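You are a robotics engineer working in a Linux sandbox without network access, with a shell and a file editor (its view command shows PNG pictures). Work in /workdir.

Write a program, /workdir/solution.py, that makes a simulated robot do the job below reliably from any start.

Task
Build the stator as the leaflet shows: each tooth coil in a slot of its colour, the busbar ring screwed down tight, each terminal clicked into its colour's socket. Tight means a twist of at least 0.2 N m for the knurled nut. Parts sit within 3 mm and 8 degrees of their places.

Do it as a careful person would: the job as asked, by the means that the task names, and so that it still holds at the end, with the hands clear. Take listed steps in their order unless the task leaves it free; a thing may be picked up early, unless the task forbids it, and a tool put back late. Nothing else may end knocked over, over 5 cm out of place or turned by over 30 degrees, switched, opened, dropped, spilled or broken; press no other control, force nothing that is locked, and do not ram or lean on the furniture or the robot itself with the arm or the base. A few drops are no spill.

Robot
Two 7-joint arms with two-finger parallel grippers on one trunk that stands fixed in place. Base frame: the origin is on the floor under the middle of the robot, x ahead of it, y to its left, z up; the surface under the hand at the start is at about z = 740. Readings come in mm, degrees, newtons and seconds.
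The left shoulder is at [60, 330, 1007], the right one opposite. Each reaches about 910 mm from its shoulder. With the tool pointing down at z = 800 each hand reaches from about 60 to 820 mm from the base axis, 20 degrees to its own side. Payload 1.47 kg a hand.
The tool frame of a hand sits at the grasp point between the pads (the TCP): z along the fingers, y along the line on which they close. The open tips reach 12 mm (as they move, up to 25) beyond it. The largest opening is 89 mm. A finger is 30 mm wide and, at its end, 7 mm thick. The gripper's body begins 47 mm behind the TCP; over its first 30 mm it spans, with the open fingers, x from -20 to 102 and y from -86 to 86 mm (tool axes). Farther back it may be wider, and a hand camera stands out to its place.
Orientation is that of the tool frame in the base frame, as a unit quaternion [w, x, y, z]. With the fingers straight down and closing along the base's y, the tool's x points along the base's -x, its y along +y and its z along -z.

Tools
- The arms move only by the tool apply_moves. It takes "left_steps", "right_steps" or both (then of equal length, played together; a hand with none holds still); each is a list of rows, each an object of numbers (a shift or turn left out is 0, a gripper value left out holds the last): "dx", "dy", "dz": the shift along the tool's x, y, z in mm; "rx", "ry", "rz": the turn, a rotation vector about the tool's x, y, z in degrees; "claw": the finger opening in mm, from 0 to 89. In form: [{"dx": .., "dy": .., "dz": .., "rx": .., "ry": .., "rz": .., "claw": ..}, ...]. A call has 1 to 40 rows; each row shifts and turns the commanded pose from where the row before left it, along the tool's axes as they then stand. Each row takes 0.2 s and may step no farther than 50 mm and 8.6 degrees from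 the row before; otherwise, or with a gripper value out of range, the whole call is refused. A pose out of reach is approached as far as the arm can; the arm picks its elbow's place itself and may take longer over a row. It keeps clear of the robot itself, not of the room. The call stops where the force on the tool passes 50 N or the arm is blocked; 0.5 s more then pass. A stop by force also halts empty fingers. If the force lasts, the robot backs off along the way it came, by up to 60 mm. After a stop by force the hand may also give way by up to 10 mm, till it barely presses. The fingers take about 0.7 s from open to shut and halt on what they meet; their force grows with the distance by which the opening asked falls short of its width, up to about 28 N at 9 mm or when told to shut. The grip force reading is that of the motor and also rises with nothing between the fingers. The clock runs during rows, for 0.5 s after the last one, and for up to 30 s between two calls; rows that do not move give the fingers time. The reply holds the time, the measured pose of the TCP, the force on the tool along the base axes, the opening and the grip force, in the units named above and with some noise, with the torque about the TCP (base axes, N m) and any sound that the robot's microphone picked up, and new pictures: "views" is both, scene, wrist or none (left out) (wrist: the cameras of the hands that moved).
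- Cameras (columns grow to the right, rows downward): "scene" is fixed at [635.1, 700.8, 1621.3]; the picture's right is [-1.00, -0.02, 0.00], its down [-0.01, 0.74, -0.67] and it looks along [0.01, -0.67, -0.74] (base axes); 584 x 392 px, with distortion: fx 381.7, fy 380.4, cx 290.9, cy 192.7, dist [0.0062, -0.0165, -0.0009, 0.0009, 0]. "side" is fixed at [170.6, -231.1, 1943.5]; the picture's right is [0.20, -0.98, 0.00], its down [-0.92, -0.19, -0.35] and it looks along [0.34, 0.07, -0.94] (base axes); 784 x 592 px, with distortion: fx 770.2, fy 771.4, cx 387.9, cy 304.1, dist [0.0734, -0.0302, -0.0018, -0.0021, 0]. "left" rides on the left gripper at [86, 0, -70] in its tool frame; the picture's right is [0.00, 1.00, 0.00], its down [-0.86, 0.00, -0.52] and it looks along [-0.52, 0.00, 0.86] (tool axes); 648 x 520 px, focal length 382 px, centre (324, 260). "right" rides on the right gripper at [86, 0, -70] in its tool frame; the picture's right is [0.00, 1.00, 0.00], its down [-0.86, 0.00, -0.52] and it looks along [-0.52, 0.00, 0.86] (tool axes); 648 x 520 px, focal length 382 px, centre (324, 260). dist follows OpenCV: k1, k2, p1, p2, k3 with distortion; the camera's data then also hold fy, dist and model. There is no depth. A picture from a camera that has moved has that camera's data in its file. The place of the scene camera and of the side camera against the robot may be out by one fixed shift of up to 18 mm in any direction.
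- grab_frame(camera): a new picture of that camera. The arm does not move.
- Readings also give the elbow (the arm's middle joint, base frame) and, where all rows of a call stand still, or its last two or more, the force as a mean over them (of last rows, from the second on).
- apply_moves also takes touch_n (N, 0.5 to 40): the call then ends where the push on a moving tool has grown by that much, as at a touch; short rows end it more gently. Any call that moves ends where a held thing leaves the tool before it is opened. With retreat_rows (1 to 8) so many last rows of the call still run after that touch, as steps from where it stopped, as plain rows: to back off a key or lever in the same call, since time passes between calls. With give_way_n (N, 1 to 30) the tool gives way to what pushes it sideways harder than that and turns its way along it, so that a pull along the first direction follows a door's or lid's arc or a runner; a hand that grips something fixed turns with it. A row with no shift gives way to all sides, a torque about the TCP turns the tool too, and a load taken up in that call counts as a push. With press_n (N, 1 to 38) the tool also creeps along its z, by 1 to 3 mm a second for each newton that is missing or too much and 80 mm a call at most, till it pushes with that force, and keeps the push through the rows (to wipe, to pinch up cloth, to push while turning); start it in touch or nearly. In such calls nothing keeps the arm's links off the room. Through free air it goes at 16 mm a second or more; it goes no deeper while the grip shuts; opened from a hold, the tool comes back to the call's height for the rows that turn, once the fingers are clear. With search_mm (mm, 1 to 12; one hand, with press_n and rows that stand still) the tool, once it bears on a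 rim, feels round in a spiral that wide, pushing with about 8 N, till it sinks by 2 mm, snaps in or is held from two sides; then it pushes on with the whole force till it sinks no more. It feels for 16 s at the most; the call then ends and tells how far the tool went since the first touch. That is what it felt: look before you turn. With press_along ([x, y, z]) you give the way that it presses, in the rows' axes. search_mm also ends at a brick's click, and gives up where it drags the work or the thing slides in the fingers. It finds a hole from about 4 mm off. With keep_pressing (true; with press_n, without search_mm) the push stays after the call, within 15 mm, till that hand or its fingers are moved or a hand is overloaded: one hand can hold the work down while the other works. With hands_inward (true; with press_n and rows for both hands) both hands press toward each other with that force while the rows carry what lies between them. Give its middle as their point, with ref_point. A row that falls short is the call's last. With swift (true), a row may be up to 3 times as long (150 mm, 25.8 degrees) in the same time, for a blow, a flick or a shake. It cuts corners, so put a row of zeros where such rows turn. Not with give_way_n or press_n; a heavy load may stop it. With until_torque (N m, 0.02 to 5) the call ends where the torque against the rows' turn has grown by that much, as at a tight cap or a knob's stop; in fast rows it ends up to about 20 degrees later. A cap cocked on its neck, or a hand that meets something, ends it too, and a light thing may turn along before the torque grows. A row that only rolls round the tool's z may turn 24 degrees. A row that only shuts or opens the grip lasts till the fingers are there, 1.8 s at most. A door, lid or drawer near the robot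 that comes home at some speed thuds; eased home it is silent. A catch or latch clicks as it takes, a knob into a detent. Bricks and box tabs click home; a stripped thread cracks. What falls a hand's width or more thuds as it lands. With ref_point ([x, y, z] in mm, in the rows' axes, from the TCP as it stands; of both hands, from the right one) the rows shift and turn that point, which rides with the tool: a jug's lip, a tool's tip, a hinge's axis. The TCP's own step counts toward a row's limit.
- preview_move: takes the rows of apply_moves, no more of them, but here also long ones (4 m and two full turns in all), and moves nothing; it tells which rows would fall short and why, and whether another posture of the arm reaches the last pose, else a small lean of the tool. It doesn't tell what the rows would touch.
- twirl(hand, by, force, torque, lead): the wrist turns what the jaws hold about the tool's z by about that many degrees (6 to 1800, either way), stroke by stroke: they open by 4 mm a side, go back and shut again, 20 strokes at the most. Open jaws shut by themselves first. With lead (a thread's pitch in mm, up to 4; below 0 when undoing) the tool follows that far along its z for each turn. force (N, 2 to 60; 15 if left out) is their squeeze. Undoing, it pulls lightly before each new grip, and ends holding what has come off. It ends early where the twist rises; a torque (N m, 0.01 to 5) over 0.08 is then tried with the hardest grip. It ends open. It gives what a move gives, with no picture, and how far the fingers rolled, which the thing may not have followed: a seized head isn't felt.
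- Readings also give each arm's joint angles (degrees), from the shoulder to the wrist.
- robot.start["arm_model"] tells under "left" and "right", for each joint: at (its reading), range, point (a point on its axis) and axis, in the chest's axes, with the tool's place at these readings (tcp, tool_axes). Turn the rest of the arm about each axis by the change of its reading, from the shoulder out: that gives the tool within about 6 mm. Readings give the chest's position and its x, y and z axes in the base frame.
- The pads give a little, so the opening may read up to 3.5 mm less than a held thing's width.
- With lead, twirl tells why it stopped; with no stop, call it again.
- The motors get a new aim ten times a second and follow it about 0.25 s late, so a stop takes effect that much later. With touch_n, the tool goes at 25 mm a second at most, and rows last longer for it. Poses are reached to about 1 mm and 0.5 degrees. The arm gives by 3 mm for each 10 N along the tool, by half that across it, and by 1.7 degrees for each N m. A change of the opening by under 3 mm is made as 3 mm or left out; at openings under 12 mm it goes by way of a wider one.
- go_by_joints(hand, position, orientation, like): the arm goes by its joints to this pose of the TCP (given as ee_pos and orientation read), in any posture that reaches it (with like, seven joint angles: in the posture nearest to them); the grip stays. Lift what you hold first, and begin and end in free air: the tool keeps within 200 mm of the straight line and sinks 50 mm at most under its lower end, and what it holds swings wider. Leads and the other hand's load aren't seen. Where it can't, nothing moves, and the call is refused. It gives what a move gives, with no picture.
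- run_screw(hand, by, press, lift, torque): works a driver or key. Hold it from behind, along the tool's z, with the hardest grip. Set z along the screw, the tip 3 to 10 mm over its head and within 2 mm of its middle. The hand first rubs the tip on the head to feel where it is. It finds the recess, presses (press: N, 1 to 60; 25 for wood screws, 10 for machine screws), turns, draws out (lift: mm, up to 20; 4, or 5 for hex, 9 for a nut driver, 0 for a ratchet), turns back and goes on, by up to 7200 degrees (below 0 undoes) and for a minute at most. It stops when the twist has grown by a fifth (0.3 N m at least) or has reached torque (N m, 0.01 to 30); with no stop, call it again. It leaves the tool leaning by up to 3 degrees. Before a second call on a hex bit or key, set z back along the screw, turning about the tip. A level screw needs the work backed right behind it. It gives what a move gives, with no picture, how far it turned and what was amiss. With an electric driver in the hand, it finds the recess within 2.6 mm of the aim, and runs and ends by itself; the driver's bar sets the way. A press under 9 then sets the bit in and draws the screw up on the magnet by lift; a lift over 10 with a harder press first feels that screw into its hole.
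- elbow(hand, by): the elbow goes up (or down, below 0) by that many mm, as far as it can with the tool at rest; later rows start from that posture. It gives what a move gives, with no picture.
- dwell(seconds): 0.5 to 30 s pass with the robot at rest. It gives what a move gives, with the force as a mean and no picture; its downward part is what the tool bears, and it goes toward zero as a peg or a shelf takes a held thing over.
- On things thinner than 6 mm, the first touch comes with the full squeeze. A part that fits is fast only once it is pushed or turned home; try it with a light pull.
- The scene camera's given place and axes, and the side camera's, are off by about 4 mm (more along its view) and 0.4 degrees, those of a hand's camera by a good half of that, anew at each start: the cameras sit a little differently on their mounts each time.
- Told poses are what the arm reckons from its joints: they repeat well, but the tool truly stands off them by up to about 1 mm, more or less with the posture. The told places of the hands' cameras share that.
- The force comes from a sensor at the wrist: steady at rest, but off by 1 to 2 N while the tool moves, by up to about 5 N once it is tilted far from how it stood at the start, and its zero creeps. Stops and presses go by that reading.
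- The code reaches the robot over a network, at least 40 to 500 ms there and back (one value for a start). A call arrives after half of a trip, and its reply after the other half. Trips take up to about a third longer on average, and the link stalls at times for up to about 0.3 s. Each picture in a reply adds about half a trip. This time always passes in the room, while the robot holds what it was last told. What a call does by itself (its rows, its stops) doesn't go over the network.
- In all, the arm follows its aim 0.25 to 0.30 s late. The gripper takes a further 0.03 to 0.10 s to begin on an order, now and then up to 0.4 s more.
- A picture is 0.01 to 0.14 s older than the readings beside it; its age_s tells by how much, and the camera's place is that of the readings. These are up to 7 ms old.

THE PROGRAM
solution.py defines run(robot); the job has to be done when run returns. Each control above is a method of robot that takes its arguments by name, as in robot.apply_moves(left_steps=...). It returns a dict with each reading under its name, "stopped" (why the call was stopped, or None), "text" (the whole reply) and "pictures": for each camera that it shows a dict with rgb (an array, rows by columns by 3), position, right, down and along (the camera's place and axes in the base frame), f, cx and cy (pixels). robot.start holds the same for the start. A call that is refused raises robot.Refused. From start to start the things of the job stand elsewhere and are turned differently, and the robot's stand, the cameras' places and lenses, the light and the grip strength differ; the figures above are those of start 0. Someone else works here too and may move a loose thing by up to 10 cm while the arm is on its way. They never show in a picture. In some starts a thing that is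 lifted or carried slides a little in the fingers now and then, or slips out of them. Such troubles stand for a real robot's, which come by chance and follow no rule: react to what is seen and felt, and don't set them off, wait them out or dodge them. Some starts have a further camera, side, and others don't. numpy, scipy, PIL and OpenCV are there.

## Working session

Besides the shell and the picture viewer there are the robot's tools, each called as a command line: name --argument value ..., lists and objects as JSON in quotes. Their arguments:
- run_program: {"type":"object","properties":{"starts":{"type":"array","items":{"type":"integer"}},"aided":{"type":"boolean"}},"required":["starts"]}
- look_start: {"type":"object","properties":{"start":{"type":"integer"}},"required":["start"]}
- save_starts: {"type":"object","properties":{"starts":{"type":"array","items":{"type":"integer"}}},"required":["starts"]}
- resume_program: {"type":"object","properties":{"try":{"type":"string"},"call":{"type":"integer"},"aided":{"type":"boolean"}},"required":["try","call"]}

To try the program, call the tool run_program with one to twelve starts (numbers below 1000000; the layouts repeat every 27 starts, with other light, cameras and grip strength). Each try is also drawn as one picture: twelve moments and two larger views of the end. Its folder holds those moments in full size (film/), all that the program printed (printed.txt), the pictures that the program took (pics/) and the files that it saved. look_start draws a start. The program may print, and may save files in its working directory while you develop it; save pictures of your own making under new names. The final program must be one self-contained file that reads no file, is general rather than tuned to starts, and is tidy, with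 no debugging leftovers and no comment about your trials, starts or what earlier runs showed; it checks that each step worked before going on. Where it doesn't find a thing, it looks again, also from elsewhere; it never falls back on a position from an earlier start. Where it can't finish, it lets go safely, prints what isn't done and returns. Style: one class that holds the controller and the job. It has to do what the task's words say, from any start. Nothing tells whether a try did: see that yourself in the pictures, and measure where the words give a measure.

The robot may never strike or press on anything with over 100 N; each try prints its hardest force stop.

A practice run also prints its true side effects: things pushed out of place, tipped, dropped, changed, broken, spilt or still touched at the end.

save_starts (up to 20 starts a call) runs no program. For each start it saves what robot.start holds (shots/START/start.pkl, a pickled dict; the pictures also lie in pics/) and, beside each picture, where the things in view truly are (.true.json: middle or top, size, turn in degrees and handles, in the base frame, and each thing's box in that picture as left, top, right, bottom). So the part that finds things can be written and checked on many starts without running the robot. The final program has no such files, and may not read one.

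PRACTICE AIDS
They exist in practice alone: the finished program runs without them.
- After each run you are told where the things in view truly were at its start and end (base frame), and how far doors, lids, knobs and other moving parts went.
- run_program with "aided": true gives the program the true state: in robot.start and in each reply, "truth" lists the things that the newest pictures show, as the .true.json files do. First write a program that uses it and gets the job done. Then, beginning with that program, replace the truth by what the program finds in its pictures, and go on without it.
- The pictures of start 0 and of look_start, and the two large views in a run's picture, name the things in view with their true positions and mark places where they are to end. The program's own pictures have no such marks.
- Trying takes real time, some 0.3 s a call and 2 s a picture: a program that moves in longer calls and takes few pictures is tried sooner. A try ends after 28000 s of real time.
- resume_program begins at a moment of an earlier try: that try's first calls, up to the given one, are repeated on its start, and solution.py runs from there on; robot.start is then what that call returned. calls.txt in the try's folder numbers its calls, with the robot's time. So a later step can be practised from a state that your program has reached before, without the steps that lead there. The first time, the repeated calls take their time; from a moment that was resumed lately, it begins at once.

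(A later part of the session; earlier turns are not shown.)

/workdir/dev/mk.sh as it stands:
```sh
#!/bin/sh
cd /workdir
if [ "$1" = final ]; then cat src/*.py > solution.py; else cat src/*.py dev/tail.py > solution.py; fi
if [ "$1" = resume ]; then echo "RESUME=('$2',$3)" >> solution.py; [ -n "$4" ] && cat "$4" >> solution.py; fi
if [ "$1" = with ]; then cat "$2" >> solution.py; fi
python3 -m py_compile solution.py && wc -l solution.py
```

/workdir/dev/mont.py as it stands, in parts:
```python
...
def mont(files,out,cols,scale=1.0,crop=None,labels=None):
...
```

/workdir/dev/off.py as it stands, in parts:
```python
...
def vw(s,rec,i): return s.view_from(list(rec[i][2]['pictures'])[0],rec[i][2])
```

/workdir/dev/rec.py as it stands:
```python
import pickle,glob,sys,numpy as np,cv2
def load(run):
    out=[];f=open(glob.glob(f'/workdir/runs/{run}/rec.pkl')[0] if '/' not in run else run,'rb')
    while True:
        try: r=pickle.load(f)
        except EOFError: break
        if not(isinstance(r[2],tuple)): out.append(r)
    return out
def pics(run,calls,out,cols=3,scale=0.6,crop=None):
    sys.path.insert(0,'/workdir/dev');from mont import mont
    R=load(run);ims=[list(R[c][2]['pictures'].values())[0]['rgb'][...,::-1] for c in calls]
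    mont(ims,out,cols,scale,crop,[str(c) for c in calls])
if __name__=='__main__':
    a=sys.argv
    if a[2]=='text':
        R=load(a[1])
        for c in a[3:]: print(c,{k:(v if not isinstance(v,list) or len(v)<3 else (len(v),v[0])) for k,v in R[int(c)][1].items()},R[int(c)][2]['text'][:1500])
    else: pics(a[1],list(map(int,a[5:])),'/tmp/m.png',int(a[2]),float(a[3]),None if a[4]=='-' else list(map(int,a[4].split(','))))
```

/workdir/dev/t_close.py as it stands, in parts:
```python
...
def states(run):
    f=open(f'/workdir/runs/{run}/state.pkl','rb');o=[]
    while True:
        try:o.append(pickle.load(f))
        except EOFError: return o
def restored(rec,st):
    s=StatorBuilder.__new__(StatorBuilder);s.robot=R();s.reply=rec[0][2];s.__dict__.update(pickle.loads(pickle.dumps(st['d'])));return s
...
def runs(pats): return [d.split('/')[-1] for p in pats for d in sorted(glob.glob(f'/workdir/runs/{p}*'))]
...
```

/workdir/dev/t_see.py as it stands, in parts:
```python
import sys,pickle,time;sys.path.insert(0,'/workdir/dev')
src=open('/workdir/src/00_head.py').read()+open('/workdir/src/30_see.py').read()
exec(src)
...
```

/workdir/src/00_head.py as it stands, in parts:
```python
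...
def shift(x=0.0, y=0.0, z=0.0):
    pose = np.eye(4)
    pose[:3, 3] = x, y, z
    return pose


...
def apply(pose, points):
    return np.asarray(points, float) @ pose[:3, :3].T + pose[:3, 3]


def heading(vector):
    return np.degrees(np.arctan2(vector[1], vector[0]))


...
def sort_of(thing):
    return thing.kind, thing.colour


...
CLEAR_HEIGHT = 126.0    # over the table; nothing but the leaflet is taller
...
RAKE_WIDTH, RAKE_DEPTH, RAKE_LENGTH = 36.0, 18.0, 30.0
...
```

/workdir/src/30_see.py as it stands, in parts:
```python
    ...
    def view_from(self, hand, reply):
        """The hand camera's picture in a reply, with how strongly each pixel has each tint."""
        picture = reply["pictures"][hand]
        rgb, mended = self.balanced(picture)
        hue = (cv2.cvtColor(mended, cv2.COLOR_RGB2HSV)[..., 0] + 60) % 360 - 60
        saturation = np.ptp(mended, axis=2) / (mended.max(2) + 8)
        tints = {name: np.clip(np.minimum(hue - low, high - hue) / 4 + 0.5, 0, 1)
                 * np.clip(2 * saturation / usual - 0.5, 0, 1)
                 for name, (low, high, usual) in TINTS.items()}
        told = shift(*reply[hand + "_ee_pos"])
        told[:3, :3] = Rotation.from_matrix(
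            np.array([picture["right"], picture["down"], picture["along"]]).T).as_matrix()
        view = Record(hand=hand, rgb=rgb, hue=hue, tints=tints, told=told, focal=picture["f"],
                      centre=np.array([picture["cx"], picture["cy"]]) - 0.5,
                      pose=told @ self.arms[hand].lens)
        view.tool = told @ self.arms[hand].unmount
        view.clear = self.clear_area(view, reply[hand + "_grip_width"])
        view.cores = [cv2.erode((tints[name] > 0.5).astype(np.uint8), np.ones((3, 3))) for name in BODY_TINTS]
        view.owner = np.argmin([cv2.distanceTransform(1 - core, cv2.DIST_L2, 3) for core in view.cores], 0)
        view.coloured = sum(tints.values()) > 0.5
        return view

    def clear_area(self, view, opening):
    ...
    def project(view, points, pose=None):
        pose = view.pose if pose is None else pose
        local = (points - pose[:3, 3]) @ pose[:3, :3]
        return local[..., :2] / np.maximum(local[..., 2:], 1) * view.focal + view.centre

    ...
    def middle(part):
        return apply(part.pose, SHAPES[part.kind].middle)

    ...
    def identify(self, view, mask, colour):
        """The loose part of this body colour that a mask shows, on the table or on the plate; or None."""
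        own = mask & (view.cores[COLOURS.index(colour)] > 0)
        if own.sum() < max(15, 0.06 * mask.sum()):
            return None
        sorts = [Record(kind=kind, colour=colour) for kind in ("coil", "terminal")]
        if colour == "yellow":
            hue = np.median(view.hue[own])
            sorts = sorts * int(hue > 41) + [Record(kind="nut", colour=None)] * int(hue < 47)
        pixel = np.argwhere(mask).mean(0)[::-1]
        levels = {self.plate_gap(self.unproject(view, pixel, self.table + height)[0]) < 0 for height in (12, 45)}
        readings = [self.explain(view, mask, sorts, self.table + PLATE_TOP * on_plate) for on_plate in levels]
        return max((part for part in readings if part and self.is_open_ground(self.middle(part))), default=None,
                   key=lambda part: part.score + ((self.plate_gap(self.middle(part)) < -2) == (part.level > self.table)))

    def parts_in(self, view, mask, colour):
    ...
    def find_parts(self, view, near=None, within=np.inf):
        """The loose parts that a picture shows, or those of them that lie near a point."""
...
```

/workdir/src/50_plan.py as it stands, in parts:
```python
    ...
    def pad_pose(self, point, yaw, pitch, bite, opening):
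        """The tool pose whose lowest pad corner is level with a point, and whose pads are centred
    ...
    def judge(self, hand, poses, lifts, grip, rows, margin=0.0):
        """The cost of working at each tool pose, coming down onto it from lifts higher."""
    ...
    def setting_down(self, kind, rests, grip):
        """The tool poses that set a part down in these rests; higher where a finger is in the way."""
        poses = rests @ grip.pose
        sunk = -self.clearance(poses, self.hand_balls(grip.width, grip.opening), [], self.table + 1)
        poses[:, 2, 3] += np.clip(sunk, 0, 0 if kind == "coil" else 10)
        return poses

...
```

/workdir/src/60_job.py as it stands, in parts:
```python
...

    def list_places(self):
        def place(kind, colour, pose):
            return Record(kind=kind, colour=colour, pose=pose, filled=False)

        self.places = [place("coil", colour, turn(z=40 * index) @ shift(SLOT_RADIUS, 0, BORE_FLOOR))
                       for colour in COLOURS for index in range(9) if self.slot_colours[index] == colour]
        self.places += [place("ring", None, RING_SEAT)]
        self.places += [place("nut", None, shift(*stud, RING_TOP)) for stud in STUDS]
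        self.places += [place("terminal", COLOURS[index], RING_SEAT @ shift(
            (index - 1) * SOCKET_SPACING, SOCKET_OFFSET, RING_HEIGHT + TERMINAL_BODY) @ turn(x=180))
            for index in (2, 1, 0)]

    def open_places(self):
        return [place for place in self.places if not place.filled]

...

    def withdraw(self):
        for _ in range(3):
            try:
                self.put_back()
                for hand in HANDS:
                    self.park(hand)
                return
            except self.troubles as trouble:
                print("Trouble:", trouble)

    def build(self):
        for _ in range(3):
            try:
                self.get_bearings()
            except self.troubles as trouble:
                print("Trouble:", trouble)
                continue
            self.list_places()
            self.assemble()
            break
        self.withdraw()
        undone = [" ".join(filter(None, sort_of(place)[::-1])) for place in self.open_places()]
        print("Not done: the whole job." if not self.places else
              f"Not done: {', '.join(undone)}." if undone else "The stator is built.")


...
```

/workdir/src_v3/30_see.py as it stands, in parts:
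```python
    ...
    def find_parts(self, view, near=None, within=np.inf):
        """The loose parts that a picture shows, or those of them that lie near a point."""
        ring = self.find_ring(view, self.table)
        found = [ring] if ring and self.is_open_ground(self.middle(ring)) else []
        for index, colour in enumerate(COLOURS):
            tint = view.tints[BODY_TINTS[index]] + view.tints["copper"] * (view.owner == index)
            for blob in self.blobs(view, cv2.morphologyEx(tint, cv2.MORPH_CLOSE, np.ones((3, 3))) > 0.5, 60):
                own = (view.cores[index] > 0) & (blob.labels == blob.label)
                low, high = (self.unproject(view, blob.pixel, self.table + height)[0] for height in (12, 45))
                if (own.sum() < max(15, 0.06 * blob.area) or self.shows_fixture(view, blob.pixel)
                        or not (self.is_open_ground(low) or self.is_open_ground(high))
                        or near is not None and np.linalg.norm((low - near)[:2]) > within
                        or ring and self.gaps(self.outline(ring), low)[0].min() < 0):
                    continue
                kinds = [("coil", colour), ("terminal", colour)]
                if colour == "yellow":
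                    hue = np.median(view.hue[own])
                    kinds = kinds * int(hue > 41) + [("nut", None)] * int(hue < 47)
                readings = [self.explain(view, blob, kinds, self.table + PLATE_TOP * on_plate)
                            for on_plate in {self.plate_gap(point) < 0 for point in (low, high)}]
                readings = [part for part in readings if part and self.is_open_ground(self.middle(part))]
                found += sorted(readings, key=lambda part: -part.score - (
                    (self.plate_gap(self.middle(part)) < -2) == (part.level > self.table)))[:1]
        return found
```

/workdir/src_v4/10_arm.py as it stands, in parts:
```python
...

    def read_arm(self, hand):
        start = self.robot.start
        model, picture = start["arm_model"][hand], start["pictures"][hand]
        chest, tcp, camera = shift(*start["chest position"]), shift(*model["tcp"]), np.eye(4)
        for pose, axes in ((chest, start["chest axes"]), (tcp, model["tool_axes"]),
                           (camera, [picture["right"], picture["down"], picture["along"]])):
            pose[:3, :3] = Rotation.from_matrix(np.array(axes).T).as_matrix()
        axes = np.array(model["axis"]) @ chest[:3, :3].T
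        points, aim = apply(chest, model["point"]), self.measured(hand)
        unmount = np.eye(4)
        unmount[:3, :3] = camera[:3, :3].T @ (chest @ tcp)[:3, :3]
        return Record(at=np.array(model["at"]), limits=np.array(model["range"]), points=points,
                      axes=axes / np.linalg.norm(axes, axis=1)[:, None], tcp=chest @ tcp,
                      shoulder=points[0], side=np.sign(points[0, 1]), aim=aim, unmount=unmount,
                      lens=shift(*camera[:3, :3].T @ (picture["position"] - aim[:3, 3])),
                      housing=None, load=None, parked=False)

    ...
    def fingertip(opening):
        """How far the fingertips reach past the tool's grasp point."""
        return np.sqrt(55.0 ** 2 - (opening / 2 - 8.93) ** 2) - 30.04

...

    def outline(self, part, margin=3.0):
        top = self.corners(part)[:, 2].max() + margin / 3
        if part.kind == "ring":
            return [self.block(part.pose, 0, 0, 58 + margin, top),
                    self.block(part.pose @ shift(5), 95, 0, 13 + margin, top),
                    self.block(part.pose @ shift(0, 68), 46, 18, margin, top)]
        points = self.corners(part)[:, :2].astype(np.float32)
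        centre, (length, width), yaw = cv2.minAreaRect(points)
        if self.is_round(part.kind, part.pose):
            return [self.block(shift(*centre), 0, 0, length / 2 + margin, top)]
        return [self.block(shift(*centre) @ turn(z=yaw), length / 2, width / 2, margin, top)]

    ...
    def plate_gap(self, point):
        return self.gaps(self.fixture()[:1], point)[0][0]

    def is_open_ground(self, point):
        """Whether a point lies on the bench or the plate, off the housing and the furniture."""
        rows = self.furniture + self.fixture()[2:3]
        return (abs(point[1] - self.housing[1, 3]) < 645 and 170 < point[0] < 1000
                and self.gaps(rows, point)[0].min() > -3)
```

View /tmp/m.png

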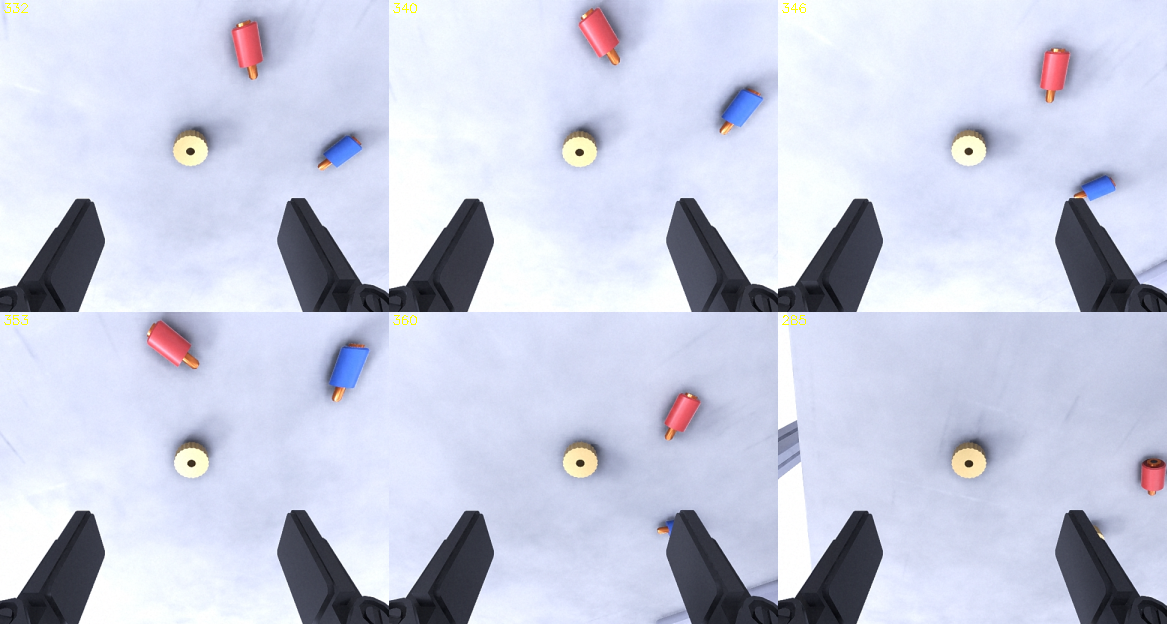

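```bash
cd /workdir && cat dev/off.py | head -30; cat > /tmp/t1.py <<'E'
exec(open('/workdir/dev/t_close.py').read().split("if __name__")[0])
run='033_start225';rec=load(run)
for st in states(run):
    i=st['n']+1
    if i in (332,340,346,353,360,285):
        s=restored(rec,st);v=vw(s,rec,i)
        raw=cv2.GaussianBlur(rec[i][2]['pictures']['left']['rgb'].astype(np.float32),(0,0),0.7)
        px=s.project(v,s.middle(st['a'][0])).astype(int)
        m=np.zeros(v.hue.shape,bool);m[px[1]-40:px[1]+40,px[0]-40:px[0]+40]=1
        own=m&(v.cores[1]>0);cl=raw.max(2)>251
        print(i,own.sum(),(own&~cl).sum(),np.percentile(v.hue[own],[10,25,50,75]).round(),np.percentile(v.hue[own&~cl],[10,50,90]).round(),raw[px[1]+15,px[0]].round(),[(sort_of(p),round(p.score,2)) for p in s.find_parts(v,s.middle(st['a'][0]),40)])
E
python3 /tmp/t1.py
```

```text
import sys,pickle,time,glob;sys.path.insert(0,'/workdir/dev')
exec(''.join(open(f).read() for f in sorted(glob.glob('/workdir/src/*.py'))))
from rec import load
Refused=KeyError
class R: Refused=KeyError
def mk(rec):
    r=R();r.start=rec[0][2];return StatorBuilder(r)
def topart(t):
    k=[k for k in SHAPES if k in t['name']]
    if not k or 'holder' in t['name']: return None
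    k=k[0];c=([c for c in COLOURS if t['name'].startswith(c)]+[None])[0];P=shift(*t['centre'][:2],740)@turn(z=t['yaw'] if k!='nut' else 0)
    P=P@{'coil':shift(-2.9),'ring':shift(-5,-13.4),'nut':np.eye(4),'terminal':shift(-16.75)@SHAPES['terminal'].rests[0]}[k]
    return Record(kind=k,colour=c,pose=P,level=740.,score=1.)
class Replay:
    Refused=KeyError
    def __init__(s,rec): s.rec=rec;s.start=rec[0][2];s.n=0
    def __getattr__(s,name):
        def call(**kw):
            s.n+=1;assert s.rec[s.n][0]==name,(s.n,name);return s.rec[s.n][2]
        return call
def bearings(rec):
    """offline bearings from the recorded pictures"""
    s=mk(rec);P=[(i,list(r[2]['pictures'])[0],r[2]) for i,r in enumerate(rec) if i and r[2].get('pictures')]
    it=iter(P);s.used=0
    def look_from(hand,pose):
        i,h,r=next(it);s.used=i;assert h==hand,(i,h,hand);return s.view_from(h,r)
    s.look_from=look_from;s.park=lambda h:None;s.feel_rim=lambda h:None
    s.get_bearings();s.list_places();return s
def vw(s,rec,i): return s.view_from(list(rec[i][2]['pictures'])[0],rec[i][2])
285 2538 1417 [36. 40. 41. 42.] [35. 40. 41.] [217. 202. 158.] [(('nut', None), np.float64(0.98))]
332 2525 700 [37. 45. 48. 60.] [35. 37. 49.] [252. 251. 202.] [(('terminal', 'yellow'), np.float64(0.51))]
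340 2539 721 [38. 51. 60. 60.] [36. 39. 52.] [102.  86.  57.] [(('terminal', 'yellow'), np.float64(0.5))]
346 2502 699 [38. 51. 60. 60.] [36. 39. 51.] [240. 236. 215.] []
353 2445 684 [37. 51. 60. 60.] [36. 38. 51.] [69. 57. 38.] []
360 2534 797 [37. 40. 42. 46.] [35. 38. 44.] [188. 171. 130.] [(('nut', None), np.float64(0.98))]
```

```bash
cd /workdir && cp -r src src_v5 && cat dev/t_bear.py | head -30; (time python3 dev/t_close.py 033 2>&1 | cut -c1-160 | tail -30) 2>&1 | tail -34
```

```text
"""first survey: what is missed, what is a phantom, errors"""
exec(open('/workdir/dev/t_close.py').read().split("\nif __name__")[0])
for run in runs(sys.argv[1:]):
    rec=load(run);t0=time.time();s=bearings(rec);T={}
    for r in rec[:s.used+1]:
        for t in r[2].get('truth',[]):
            if topart(t): T[(t['name'],tuple(np.round(np.array(t['centre'])/20)))]=t
    T=list(T.values());o=[];used=set();err=[]
    for p in s.parts:
        c=apply(p.pose,CEN[p.kind]);C=[(np.linalg.norm(c-t['centre']),i) for i,t in enumerate(T) if sort_of(topart(t))==sort_of(p)]
        d,i=min(C,default=(99,0))
        if d>10 or (p.pose[2,2]<0.9 and p.kind!='terminal') or (p.kind=='terminal' and abs(p.pose[2,2])>0.5): o.append(f'BAD {sort_of(p)} {c.round()} d{d:.0f} z{p.pose[2,2]:.1f} s{p.score:.2f}')
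        else:
            err.append(d)
            if p.kind in('coil','terminal'):
                q=topart(T[i]);a=angle_between(p.pose,q.pose)
                if p.kind=='terminal': a=(a+45)%90-45
                if abs(a)>15:o.append(f'YAW {sort_of(p)} {c.round()} {a:.0f} s{p.score:.2f}')
    print(run,len(s.parts),dict(s.missing()),'err',round(max(err),1),'minscore',round(min(p.score for p in s.parts),2),'t',round(time.time()-t0),'; '.join(o))
BAD 033_start203 137 red tooth coil [-1.6  2.9 -1.8] 0 0.66 90
MISS 033_start225 332 knurled nut [549.0, 437.0, 747.0]
MISS 033_start225 340 knurled nut [549.0, 437.0, 747.0]
MISS 033_start225 346 knurled nut [549.0, 437.0, 747.0]
MISS 033_start225 353 knurled nut [549.0, 437.0, 747.0]
BAD 033_start257 191 blue tooth coil [-2.7  0.3 -0.9] 0 0.84 0
BAD 033_start257 207 blue tooth coil [-2.6 -0.8 -0.9] 0 0.8 0
BAD 033_start268 128 yellow tooth coil [ 2.5 -2.9  0.5] -92 0.9 0
coil 107 mean [-0.03  0.01  0.13  0.88] sd [0.69 0.62 0.46 0.03] min 0.78
coil_lying 3 mean [-0.48 -0.22  0.    0.84] sd [0.6  0.11 0.   0.05] min 0.77
ring 15 mean [-0.15 -0.23  0.01  0.87] sd [0.37 0.44 0.37 0.02] min 0.84
nut 24 mean [-0.39 -0.1   0.    0.97] sd [0.58 0.69 0.   0.01] min 0.92
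terminal 54 mean [0.27 0.01 0.07 0.93] sd [0.72 0.52 0.37 0.02] min 0.86
83

real	1m23.462s
user	1m22.605s
sys	0m0.824s
```

```bash
cd /workdir && python3 - <<'E'
import sys;sys.path.insert(0,'dev')
import re
p='src/30_see.py';s=open(p).read()
s=s.replace('''        view.coloured = sum(tints.values()) > 0.5
''','''        view.coloured = sum(tints.values()) > 0.5
        view.glare = picture["rgb"].max(2) > 250
''')
s=s.replace('''        if colour == "yellow":
            hue = np.median(view.hue[own])
            sorts = sorts * int(hue > 41) + [Record(kind="nut", colour=None)] * int(hue < 47)
''','''        if colour == "yellow":      # brass is the warmer of the two, but not where it glares
            hues = [np.median(view.hue[area]) if area.any() else 0 for area in (own, own & ~view.glare)]
            sorts = sorts * int(max(hues) > 41) + [Record(kind="nut", colour=None)] * int(min(hues) < 47)
''')
open(p,'w').write(s)
E
python3 /tmp/t1.py | cut -c1-200; python3 dev/rec.py 033_start268 3 1.2 190,120,460,380 128 133 138; grep -E "^1(2[5-9]|3[0-9]) |PLAN" runs/033_start268/log.txt | sed -n '4,26p' | cut -c1-170
```

```text
285 2538 1417 [36. 40. 41. 42.] [35. 40. 41.] [217. 202. 158.] [(('nut', None), np.float64(0.98))]
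332 2525 700 [37. 45. 48. 60.] [35. 37. 49.] [252. 251. 202.] [(('nut', None), np.float64(0.97))]
340 2539 721 [38. 51. 60. 60.] [36. 39. 52.] [102.  86.  57.] [(('nut', None), np.float64(0.98))]
346 2502 699 [38. 51. 60. 60.] [36. 39. 51.] [240. 236. 215.] [(('nut', None), np.float64(0.9))]
353 2445 684 [37. 51. 60. 60.] [36. 38. 51.] [69. 57. 38.] [(('nut', None), np.float64(0.85))]
360 2534 797 [37. 40. 42. 46.] [35. 38. 44.] [188. 171. 130.] [(('nut', None), np.float64(0.98))]
DBG PLAN ('coil', 'yellow') (('coil', 'yellow'), [547.0, -301.0, 771.0], 'right', 0, 0.9, 's', np.float64(0.91), 'fit') missing {('coil', 'yellow'): 1} n 11 cpu 0.0
DBG PLAN ('coil', 'yellow') (('coil', 'yellow'), [854.0, 221.0, 771.0], 'left', 36, 4.4, 's', np.float64(0.9), ('to', [570.0, 100.0])) missing {('coil', 'yellow'): 1} n 1
125 t=281 R move_part>pick>approach>work_with>park>travel>swing n=0 p=[379.1, -560.1, 1088.2] F=[-0.2, 0.9, 0.9] w=0.0  
126 t=283 L move_part>pick>approach>travel>swing n=0 p=[848.5, 217.6, 946.8] F=[-0.2, -0.7, -0.6] w=0.0  
127 t=286 L move_part>pick>approach>line n=3 p=[848.2, 217.9, 871.0] F=[-0.3, -0.5, -0.8] w=88.3  
128 t=287 L move_part>pick>look_again>look_again>snap n=1 p=[848.3, 218.1, 869.5] F=[-0.3, -0.5, -0.7] w=88.3  
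129 t=289 L put_back>rise_clear>rise>line n=1 p=[847.8, 218.5, 884.4] F=[-0.6, -0.6, -0.6] w=88.3  
DBG PLAN ('coil', 'yellow') (('coil', 'yellow'), [854.0, 220.0, 771.0], 'left', -36, 4.8, 's', np.float64(0.9), ('to', [525.0, 150.0])) missing {('coil', 'yellow'): 1} n 
130 t=293 L move_part>pick>approach>travel>swing n=0 p=[850.2, 218.9, 929.1] F=[-0.3, -0.4, -0.9] w=88.3  
131 t=296 L move_part>pick>approach>travel>swing n=0 p=[851.1, 218.9, 945.7] F=[0.0, -0.5, -1.2] w=88.3  
132 t=297 L move_part>pick>approach>line n=3 p=[851.6, 219.1, 872.7] F=[-0.1, -0.5, 0.2] w=88.3  
133 t=298 L move_part>pick>look_again>look_again>snap n=1 p=[850.8, 218.9, 870.4] F=[-0.3, -0.6, -0.7] w=88.3  
134 t=300 L put_back>rise_clear>rise>line n=1 p=[850.7, 218.9, 885.7] F=[-0.2, -0.8, -0.5] w=88.3  
DBG PLAN ('coil', 'yellow') (('coil', 'yellow'), [855.0, 221.0, 771.0], 'left', 46, 5.0, 's', np.float64(0.83), ('to', [435.0, -100.0])) missing {('coil', 'yellow'): 1} n
135 t=304 L move_part>pick>approach>travel>swing n=0 p=[850.5, 219.2, 930.0] F=[-0.2, -0.6, -0.6] w=88.3  
136 t=306 L move_part>pick>approach>travel>swing n=0 p=[848.2, 217.0, 945.5] F=[-0.3, -0.6, -0.7] w=88.3  
137 t=308 L move_part>pick>approach>line n=3 p=[848.7, 217.4, 868.4] F=[-0.5, -0.7, -0.8] w=88.3  
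138 t=309 L move_part>pick>look_again>look_again>snap n=1 p=[848.7, 217.6, 868.6] F=[-0.5, -0.7, -0.7] w=88.3  
139 t=311 L move_part>pick>line n=1 p=[849.2, 217.6, 868.5] F=[-0.5, -0.6, -0.7] w=37.1  
DBG PLAN ('coil', 'yellow') (('coil', 'yellow'), [435.0, -100.0, 771.0], 'right', 0, 1.0, 's', 1.0, 'fit') missing {('coil', 'yellow'): 1} n 10 cpu 0.1
DBG PLAN ('coil', 'yellow') None missing {('coil', 'yellow'): 1} n 9 cpu 0.0
DBG PLAN ('coil', 'yellow') (('coil', 'yellow'), [682.0, 144.0, 771.0], 'left', 12, 1.9, 's', np.float64(0.85), 'fit') missing {} n 10 cpu 0.1
DBG PLAN ('coil', 'blue') (('coil', 'blue'), [516.0, -456.0, 771.0], 'right', 0, 1.3, 's', np.float64(0.89), 'fit') missing {} n 9 cpu 0.2
```

View /tmp/m.png

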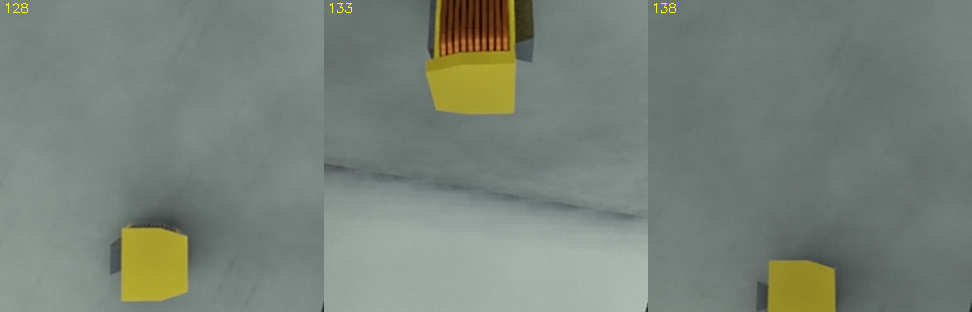

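```bash
cd /workdir && (python3 dev/t_close.py 033 026 2>&1 | cut -c1-160 | tail -20 > /tmp/a.txt &  python3 dev/t_bear.py 033 026 2>&1 | cut -c1-220 | tail -24 > /tmp/b.txt; wait; cat /tmp/a.txt /tmp/b.txt)
```

```text
BAD 033_start203 137 red tooth coil [-1.6  2.9 -1.8] 0 0.66 90
BAD 033_start257 191 blue tooth coil [-2.7  0.3 -0.9] 0 0.84 0
BAD 033_start257 207 blue tooth coil [-2.6 -0.8 -0.9] 0 0.8 0
BAD 033_start268 128 yellow tooth coil [ 2.5 -2.9  0.5] -92 0.9 0
BAD 026_start104 217 blue tooth coil [-0.5  3.  -1. ] 0 0.76 90
coil 213 mean [-0.01  0.05  0.12  0.87] sd [0.64 0.62 0.44 0.03] min 0.78
coil_lying 29 mean [-0.77 -0.03  0.    0.79] sd [0.41 0.39 0.   0.03] min 0.71
ring 31 mean [-0.11 -0.26 -0.    0.88] sd [0.53 0.41 0.36 0.02] min 0.83
nut 46 mean [-0.3   0.03  0.    0.97] sd [0.54 0.61 0.   0.02] min 0.85
terminal 103 mean [0.22 0.02 0.09 0.94] sd [0.72 0.55 0.38 0.02] min 0.86
180
033_start102 15 {} err 2.4 minscore 0.72 t 12 
033_start201 15 {} err 3.7 minscore 0.78 t 10 
033_start203 15 {} err 1.9 minscore 0.73 t 13 
033_start211 15 {} err 3.2 minscore 0.77 t 12 
033_start218 15 {} err 2.1 minscore 0.77 t 12 
033_start225 16 {} err 3.4 minscore 0.68 t 14 BAD ('terminal', 'blue') [ 601. -114.  748.] d441 z0.0 s0.78
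033_start232 15 {} err 2.3 minscore 0.76 t 9 
033_start247 15 {} err 2.4 minscore 0.7 t 11 
033_start257 15 {} err 4.1 minscore 0.75 t 13 
033_start268 15 {} err 2.2 minscore 0.75 t 13 
026_start100 15 {} err 1.5 minscore 0.65 t 13 
026_start101 15 {} err 2.9 minscore 0.76 t 12 
026_start102 15 {} err 3.3 minscore 0.72 t 12 
026_start103 15 {} err 2.2 minscore 0.78 t 12 
026_start104 15 {} err 2.8 minscore 0.69 t 10 
026_start105 15 {} err 4.4 minscore 0.68 t 14 YAW ('coil', 'yellow') [574. 213. 770.] 178 s0.79
026_start106 15 {} err 2.1 minscore 0.73 t 11 
026_start107 15 {} err 3.3 minscore 0.76 t 12 
026_start108 15 {} err 2.6 minscore 0.71 t 14 
026_start109 15 {} err 3.4 minscore 0.74 t 11 
```

```bash
cd /workdir && cat > /tmp/t2.py <<'E'
exec(open('/workdir/dev/t_close.py').read().split("if __name__")[0])
for run in runs(sys.argv[1:]):
    st=states(run)[0];d=st['d'];F=d['furniture'];H=d['housing']
    rec=load(run);T={t['name']:t for r in rec[:60] for t in r[2].get('truth',[])}
    L=[f for f in F if f[5]==2];Ho=[f for f in F if f[5]==6]
    o=''
    if L:
        f=L[0];x,y,yaw,hx,hy=f[:5];o+=f'foot {x-hx*np.cos(yaw)-H[0,3]:.0f} y {y-hx*np.sin(yaw)-H[1,3]:.0f} yaw {np.degrees(yaw):.1f} half {hy:.0f}'
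    th=[t for n,t in T.items() if 'holder' in n]
    print(run,o,'holder',[np.round(h[:2]).tolist() for h in Ho],[t['centre'] for t in th])
print(list(T))
E
python3 /tmp/t2.py 033 026 | cut -c1-200
```

```text
033_start102 foot 240 y -1 yaw 0.0 half 217 holder [[714.0, 360.0]] [[715.0, 360.0, 747.0]]
033_start201 foot 244 y 5 yaw -0.5 half 217 holder [[714.0, 308.0]] [[715.0, 310.0, 747.0]]
033_start203 foot 246 y -7 yaw -0.5 half 216 holder [[715.0, 160.0]] [[715.0, 160.0, 747.0]]
033_start211 foot 212 y 41 yaw -5.0 half 216 holder [[713.0, 311.0]] [[715.0, 310.0, 747.0]]
033_start218 foot 222 y 41 yaw -2.0 half 217 holder [[714.0, 159.0]] [[715.0, 160.0, 747.0]]
033_start225 foot 208 y 80 yaw -6.0 half 215 holder [[715.0, 308.0]] [[715.0, 310.0, 747.0]]
033_start232 foot 228 y -14 yaw 2.0 half 216 holder [[715.0, 362.0]] [[715.0, 360.0, 747.0]]
033_start247 foot 238 y -1 yaw 0.0 half 215 holder [[715.0, 361.0]] [[715.0, 360.0, 747.0]]
033_start257 foot 244 y -3 yaw -1.0 half 215 holder [[714.0, 162.0]] [[715.0, 160.0, 747.0]]
033_start268 foot 239 y 9 yaw 1.0 half 215 holder [[763.0, 159.0]] [[765.0, 160.0, 747.0]]
026_start100 foot 245 y 92 yaw 0.5 half 222 holder [[716.0, 160.0]] [[715.0, 160.0, 747.0]]
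026_start101 foot 238 y 2 yaw 0.0 half 222 holder [[716.0, 261.0]] [[715.0, 260.0, 747.0]]
026_start102 foot 243 y -29 yaw -0.5 half 180 holder [[715.0, 360.0]] [[715.0, 360.0, 747.0]]
026_start103 foot 213 y 42 yaw -5.0 half 217 holder [[715.0, 311.0]] [[715.0, 310.0, 747.0]]
026_start104 foot 221 y 88 yaw -2.5 half 216 holder [[715.0, 260.0]] [[715.0, 260.0, 747.0]]
026_start105 foot 240 y 36 yaw 2.0 half 217 holder [[714.0, 160.0]] [[715.0, 160.0, 747.0]]
026_start106 foot 242 y 9 yaw 1.0 half 216 holder [[766.0, 162.0]] [[765.0, 160.0, 747.0]]
026_start107 foot 238 y -7 yaw -1.0 half 216 holder [[714.0, 462.0]] [[715.0, 460.0, 747.0]]
026_start108 foot 242 y 10 yaw -0.5 half 216 holder [[715.0, 159.0]] [[715.0, 160.0, 747.0]]
026_start109 foot 235 y 1 yaw 0.0 half 216 holder [[715.0, 159.0]] [[715.0, 160.0, 747.0]]
['red tooth coil', 'yellow tooth coil', 'blue tooth coil', 'busbar ring', 'knurled nut', 'red terminal', 'yellow terminal', 'blue terminal', 'terminal holder', 'leaflet']
```

```bash
cd /workdir && cat > /tmp/t3.py <<'E'
exec(open('/workdir/dev/t_close.py').read().split("if __name__")[0])
for run in runs(sys.argv[1:]):
    st=states(run)[0];d=st['d'];H=d['housing']
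    rec=load(run);T={t['name']:t for r in rec[:60] for t in r[2].get('truth',[])}
    t=T.get('leaflet');print(run,t and ((np.array(t['centre'])-H[:3,3]).round(),t['yaw'],t.get('size')))
E
python3 /tmp/t3.py 033_start21 033_start22 033_start24 026_start100 026_start104 | cut -c1-200
```

```text
033_start211 (array([308.,  34., 133.]), -95.0, [420.0, 193.0, 265.0])
033_start218 (array([317.,  35., 134.]), -92.0, [420.0, 193.0, 265.0])
033_start225 (array([303.,  73., 133.]), -96.0, [420.0, 193.0, 265.0])
033_start247 (array([334.,  -1., 133.]), -90.0, [420.0, 193.0, 265.0])
026_start100 (array([341.,  94., 133.]), -89.0, [420.0, 193.0, 265.0])
026_start104 (array([316.,  83., 134.]), -93.0, [420.0, 193.0, 265.0])
```

```bash
cd /workdir && awk 'length>120{print FILENAME":"FNR": "length": "$0}' src/*.py; dev/mk.sh final; python3 -m pyflakes solution.py 2>&1 | head; python3 - <<'E'
import ast,re,collections
s=open('/workdir/solution.py').read();t=ast.parse(s)
names=collections.Counter(re.findall(r'[A-Za-z_]\w*',s))
for n in ast.walk(t):
    if isinstance(n,ast.FunctionDef) and names[n.name]<2: print('unused def',n.name)
    if isinstance(n,ast.Name) and isinstance(n.ctx,ast.Store) and names[n.id]<2: print('unused',n.id,n.lineno)
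    if isinstance(n,ast.keyword) and n.arg and names[n.arg]<2: print('kw once',n.arg,n.lineno)
    if isinstance(n,ast.FunctionDef):
        st={x.id for x in ast.walk(n) if isinstance(x,ast.Name) and isinstance(x.ctx,ast.Store)}|{a.arg for a in n.args.args}
        ld={x.id for x in ast.walk(n) if isinstance(x,ast.Name) and isinstance(x.ctx,ast.Load)}
        u=st-ld-{'_'}
        if u: print('local unused',n.name,u)
print([n.name for n in ast.walk(t) if isinstance(n,ast.FunctionDef) and not ast.get_docstring(n)])
E
grep -n -i -E "start [0-9]|trial|earlier run|debug|todo\b|truth" solution.py
```

```text
src/30_see.py:42: 121:             corners = [(x, side * (opening / 2 + y), self.fingertip(opening) + z) for x in (-16, 16) for y, z in profile]
src/30_see.py:294: 121:                    key=lambda part: part.score + ((self.plate_gap(self.middle(part)) < -2) == (part.level > self.table)))
src/50_plan.py:172: 122:             costs = onward + [cost + self.judge(hand, self.setting_down(part.kind, rests, grip), CLEAR_HEIGHT, grip, rows)
src/50_plan.py:222: 124:             pad = self.pad_pose(apply(frame, (back - gap, aside, 0)), heading(way) + 90 * side + skew, pitch, 1, RAKE_WIDTH)
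src/50_plan.py:235: 125:                 if np.isfinite(self.judge(hand, (shift(*slide) @ part.pose @ rake.pose)[None], CLEAR_HEIGHT, rake, rows)[0]):
1634 solution.py
python3.13: No module named pyflakes
unused def run
unused def __init__
kw once interpolation 70
kw once dtype 29
kw once orientation 435
kw once loss 963
kw once f_scale 963
kw once atol 916
kw once initial 311
['shift', 'apply', 'heading', 'pitch_of', 'angle_between', 'circle', 'grown', 'resized', 'sort_of', 'run', '__init__', 'read_arm', 'outline', 'obstacles', 'plate_gap', 'measured', 'opening', 'check_load', 'play', 'rise', 'hold_still', 'set_claw', 'reaches', 'park', 'project', 'in_sight', 'tints_of', 'middle', 'corners', 'silhouette', 'overlap', 'snap', 'look_from', 'onward_ways', 'plan', 'held', 'let_go', 'move_part', 'insert_coil', 'insert_ring', 'insert_nut', 'insert_terminal', 'list_places', 'open_places', 'withdraw', 'build', 'far_first', 'pose_at', 'drawn', 'levels', 'foot', 'unpack', 'misses', 'expected', 'place']
1578:        todo = self.open_places()
1579:        plan = self.plan([place for place in todo if sort_of(place) == sort_of(todo[0])])
```

```bash
cd /workdir && python3 - <<'E'
def sub(p,a,b):
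    s=open(p).read();assert s.count(a)==1,(p,a,s.count(a));open(p,'w').write(s.replace(a,b))
sub('src/30_see.py','''            corners = [(x, side * (opening / 2 + y), self.fingertip(opening) + z) for x in (-16, 16) for y, z in profile]
''','''            corners = [(x, side * (opening / 2 + y), self.fingertip(opening) + z)
                       for x in (-16, 16) for y, z in profile]
''')
sub('src/30_see.py','''        return max((part for part in readings if part and self.is_open_ground(self.middle(part))), default=None,
                   key=lambda part: part.score + ((self.plate_gap(self.middle(part)) < -2) == (part.level > self.table)))
''','''        readings = [part for part in readings if part and self.is_open_ground(self.middle(part))]
        return max(readings, default=None, key=lambda part: part.score + (
            (self.plate_gap(self.middle(part)) < -2) == (part.level > self.table)))
''')
sub('src/50_plan.py','''            costs = onward + [cost + self.judge(hand, self.setting_down(part.kind, rests, grip), CLEAR_HEIGHT, grip, rows)
                              for cost, hand, grip in ways]
''','''            costs = onward + [
                cost + self.judge(hand, self.setting_down(part.kind, rests, grip), CLEAR_HEIGHT, grip, rows)
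                for cost, hand, grip in ways]
''')
sub('src/50_plan.py','''            pad = self.pad_pose(apply(frame, (back - gap, aside, 0)), heading(way) + 90 * side + skew, pitch, 1, RAKE_WIDTH)
            found.append(Record(pose=np.linalg.inv(part.pose) @ pad @ shift(y=side * RAKE_WIDTH / 2), width=RAKE_WIDTH,
                                opening=RAKE_WIDTH, cost=abs(skew) / 40 - gap / 2 + abs(aside) / 10))
''','''            point, yaw = apply(frame, (back - gap, aside, 0)), heading(way) + 90 * side + skew
            pose = self.pad_pose(point, yaw, pitch, 1, RAKE_WIDTH) @ shift(y=side * RAKE_WIDTH / 2)
            found.append(Record(pose=np.linalg.inv(part.pose) @ pose, width=RAKE_WIDTH, opening=RAKE_WIDTH,
                                cost=abs(skew) / 40 - gap / 2 + abs(aside) / 10))
''')
sub('src/50_plan.py','''                if np.isfinite(self.judge(hand, (shift(*slide) @ part.pose @ rake.pose)[None], CLEAR_HEIGHT, rake, rows)[0]):
''','''                end = shift(*slide) @ part.pose @ rake.pose
                if np.isfinite(self.judge(hand, end[None], CLEAR_HEIGHT, rake, rows)[0]):
''')
sub('src/10_arm.py','''    def read_arm(self, hand):
''','''    def read_arm(self, hand):
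        """An arm's joints and its camera's mounting, as told at the start."""
''') if 'def read_arm' in open('src/10_arm.py').read() else None
sub('src/10_arm.py','''    def outline(self, part, margin=3.0):
''','''    def outline(self, part, margin=3.0):
        """The blocks that cover a part."""
''')
sub('src/60_job.py','''    def list_places(self):
''','''    def list_places(self):
        """Sets out, in the housing's frame and in the leaflet's order, where each part belongs."""
''')
sub('src/60_job.py','''    def withdraw(self):
''','''    def withdraw(self):
        """Empties both hands safely and takes them clear of the work."""
''')
sub('src/60_job.py','''    def build(self):
''','''    def build(self):
        """Does the job, and prints what is left undone, if anything."""
''')
sub('src/60_job.py','''        todo = self.open_places()
        plan = self.plan([place for place in todo if sort_of(place) == sort_of(todo[0])])
''','''        places = self.open_places()
        plan = self.plan([place for place in places if sort_of(place) == sort_of(places[0])])
''')
E
grep -n "troubles =" src/*.py; for f in src/*.py; do echo $f; head -2 $f | cut -c1-80; tail -2 $f | cut -c1-80; done
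python3 - <<'E'
import sys;sys.path.insert(0,'/workdir/dev')
from rec import load
from mont import mont
import numpy as np
ims=[]
for run in ['033_start211','033_start218','033_start247','026_start100','026_start106','026_start107']:
    R=load(run);P=[(i,r[2]['pictures']) for i,r in enumerate(R[:40]) if i and r[2].get('pictures')]
    ims.append(list(P[3][1].values())[0]['rgb'][...,::-1])
mont(ims,'/tmp/m.png',3,0.7,None,['211','218','247','100','106','107'])
E
```

```text
src/10_arm.py:3:        self.troubles = (RuntimeError, robot.Refused)
src/00_head.py
"""Builds the stator: nine tooth coils, the busbar ring with its two nuts, three

    """The controller of both arms, and the job."""

src/10_arm.py
    def __init__(self, robot):
        self.robot, self.reply = robot, robot.start
                and self.gaps(rows, point)[0].min() > -3)

src/20_move.py
    # ------------------------------------------------------------------ moving

        self.park(HANDS[1 - HANDS.index(hand)])

src/30_see.py
    # ------------------------------------------------------------------ picture

                    found += self.parts_in(view, blob.labels == blob.label, colo
        return found
src/40_find.py
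    # ------------------------------------------------------------------ finding

        self.note(views)

src/50_plan.py
    # ------------------------------------------------------------------ choosin

    def plan(self, places):
        return next(filter(None, self.plans(places)), None)
src/60_job.py
    # ------------------------------------------------------------------ taking 

def run(robot):
    StatorBuilder(robot).build()
```

View /tmp/m.png

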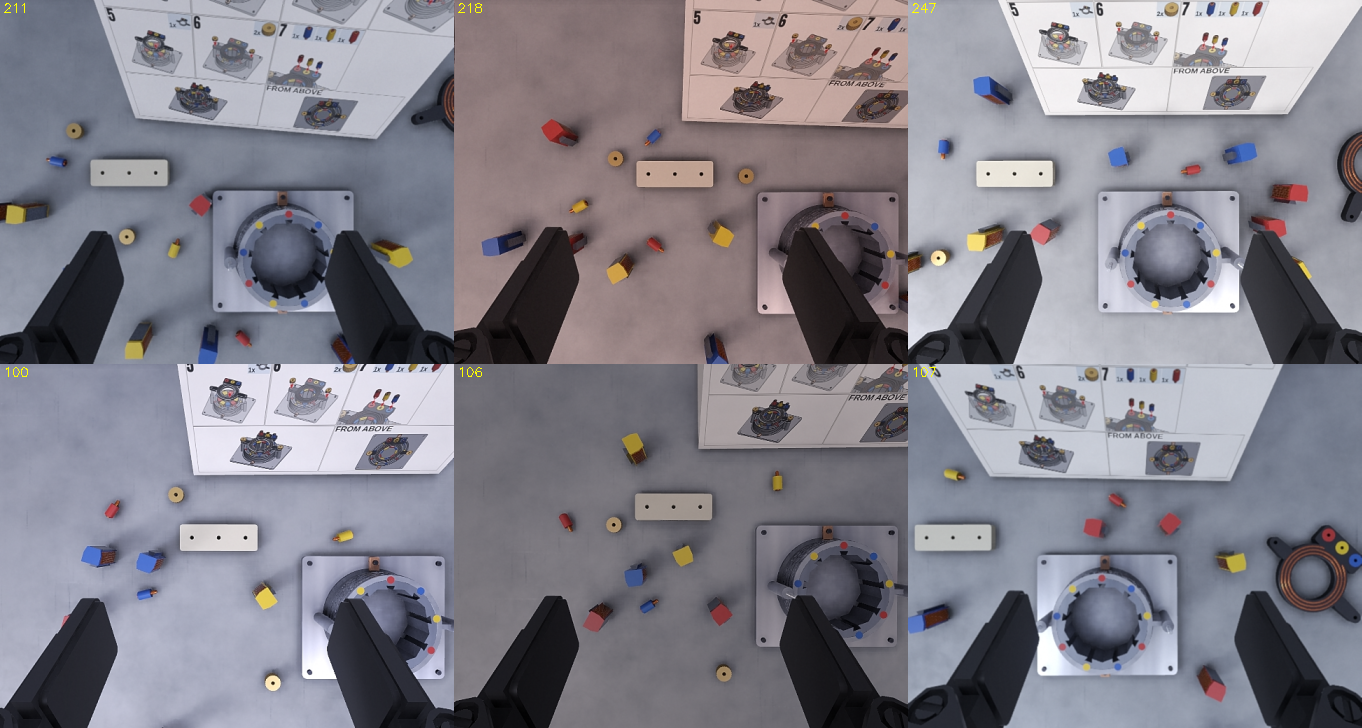

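```bash
cd /workdir && echo >> src/30_see.py && sed -i 's/self.troubles = (RuntimeError, robot.Refused)/self.troubles = (RuntimeError, ValueError, robot.Refused)/' src/10_arm.py && dev/mk.sh final && awk 'length>120' solution.py | wc -l && grep -n -B2 -A1 "# -----" solution.py | cut -c1-90 | head -60
```

```text
1645 solution.py
0
168-        self.sounds = ""        # what the microphone has picked up lately
169-
170:    # ------------------------------------------------------------------ the arms' geo
171-
--
257-        return np.vstack([np.c_[fingers, np.zeros(len(fingers))], balls])
258-
259:    # ------------------------------------------------------------------ what is in th
260-
--
331-                and self.gaps(rows, point)[0].min() > -3)
332-
333:    # ------------------------------------------------------------------ moving
334-
--
516-        self.park(HANDS[1 - HANDS.index(hand)])
517-
518:    # ------------------------------------------------------------------ pictures
519-
--
602-        return found
603-
604:    # ------------------------------------------------------------------ fitting shape
605-
--
843-        return found
844-
845:    # ------------------------------------------------------------------ finding thing
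846-
--
1033-        self.note(views)
1034-
1035:    # ------------------------------------------------------------------ choosing gri
1036-
--
1294-    def plan(self, places):
1295-        return next(filter(None, self.plans(places)), None)
1296:    # ------------------------------------------------------------------ taking and s
1297-
--
1410-            self.rise_clear(hand)
1411-
1412:    # ------------------------------------------------------------------ fitting
1413-
--
1565-            self.sounds = ""
1566-
1567:    # ------------------------------------------------------------------ the job
1568-
```

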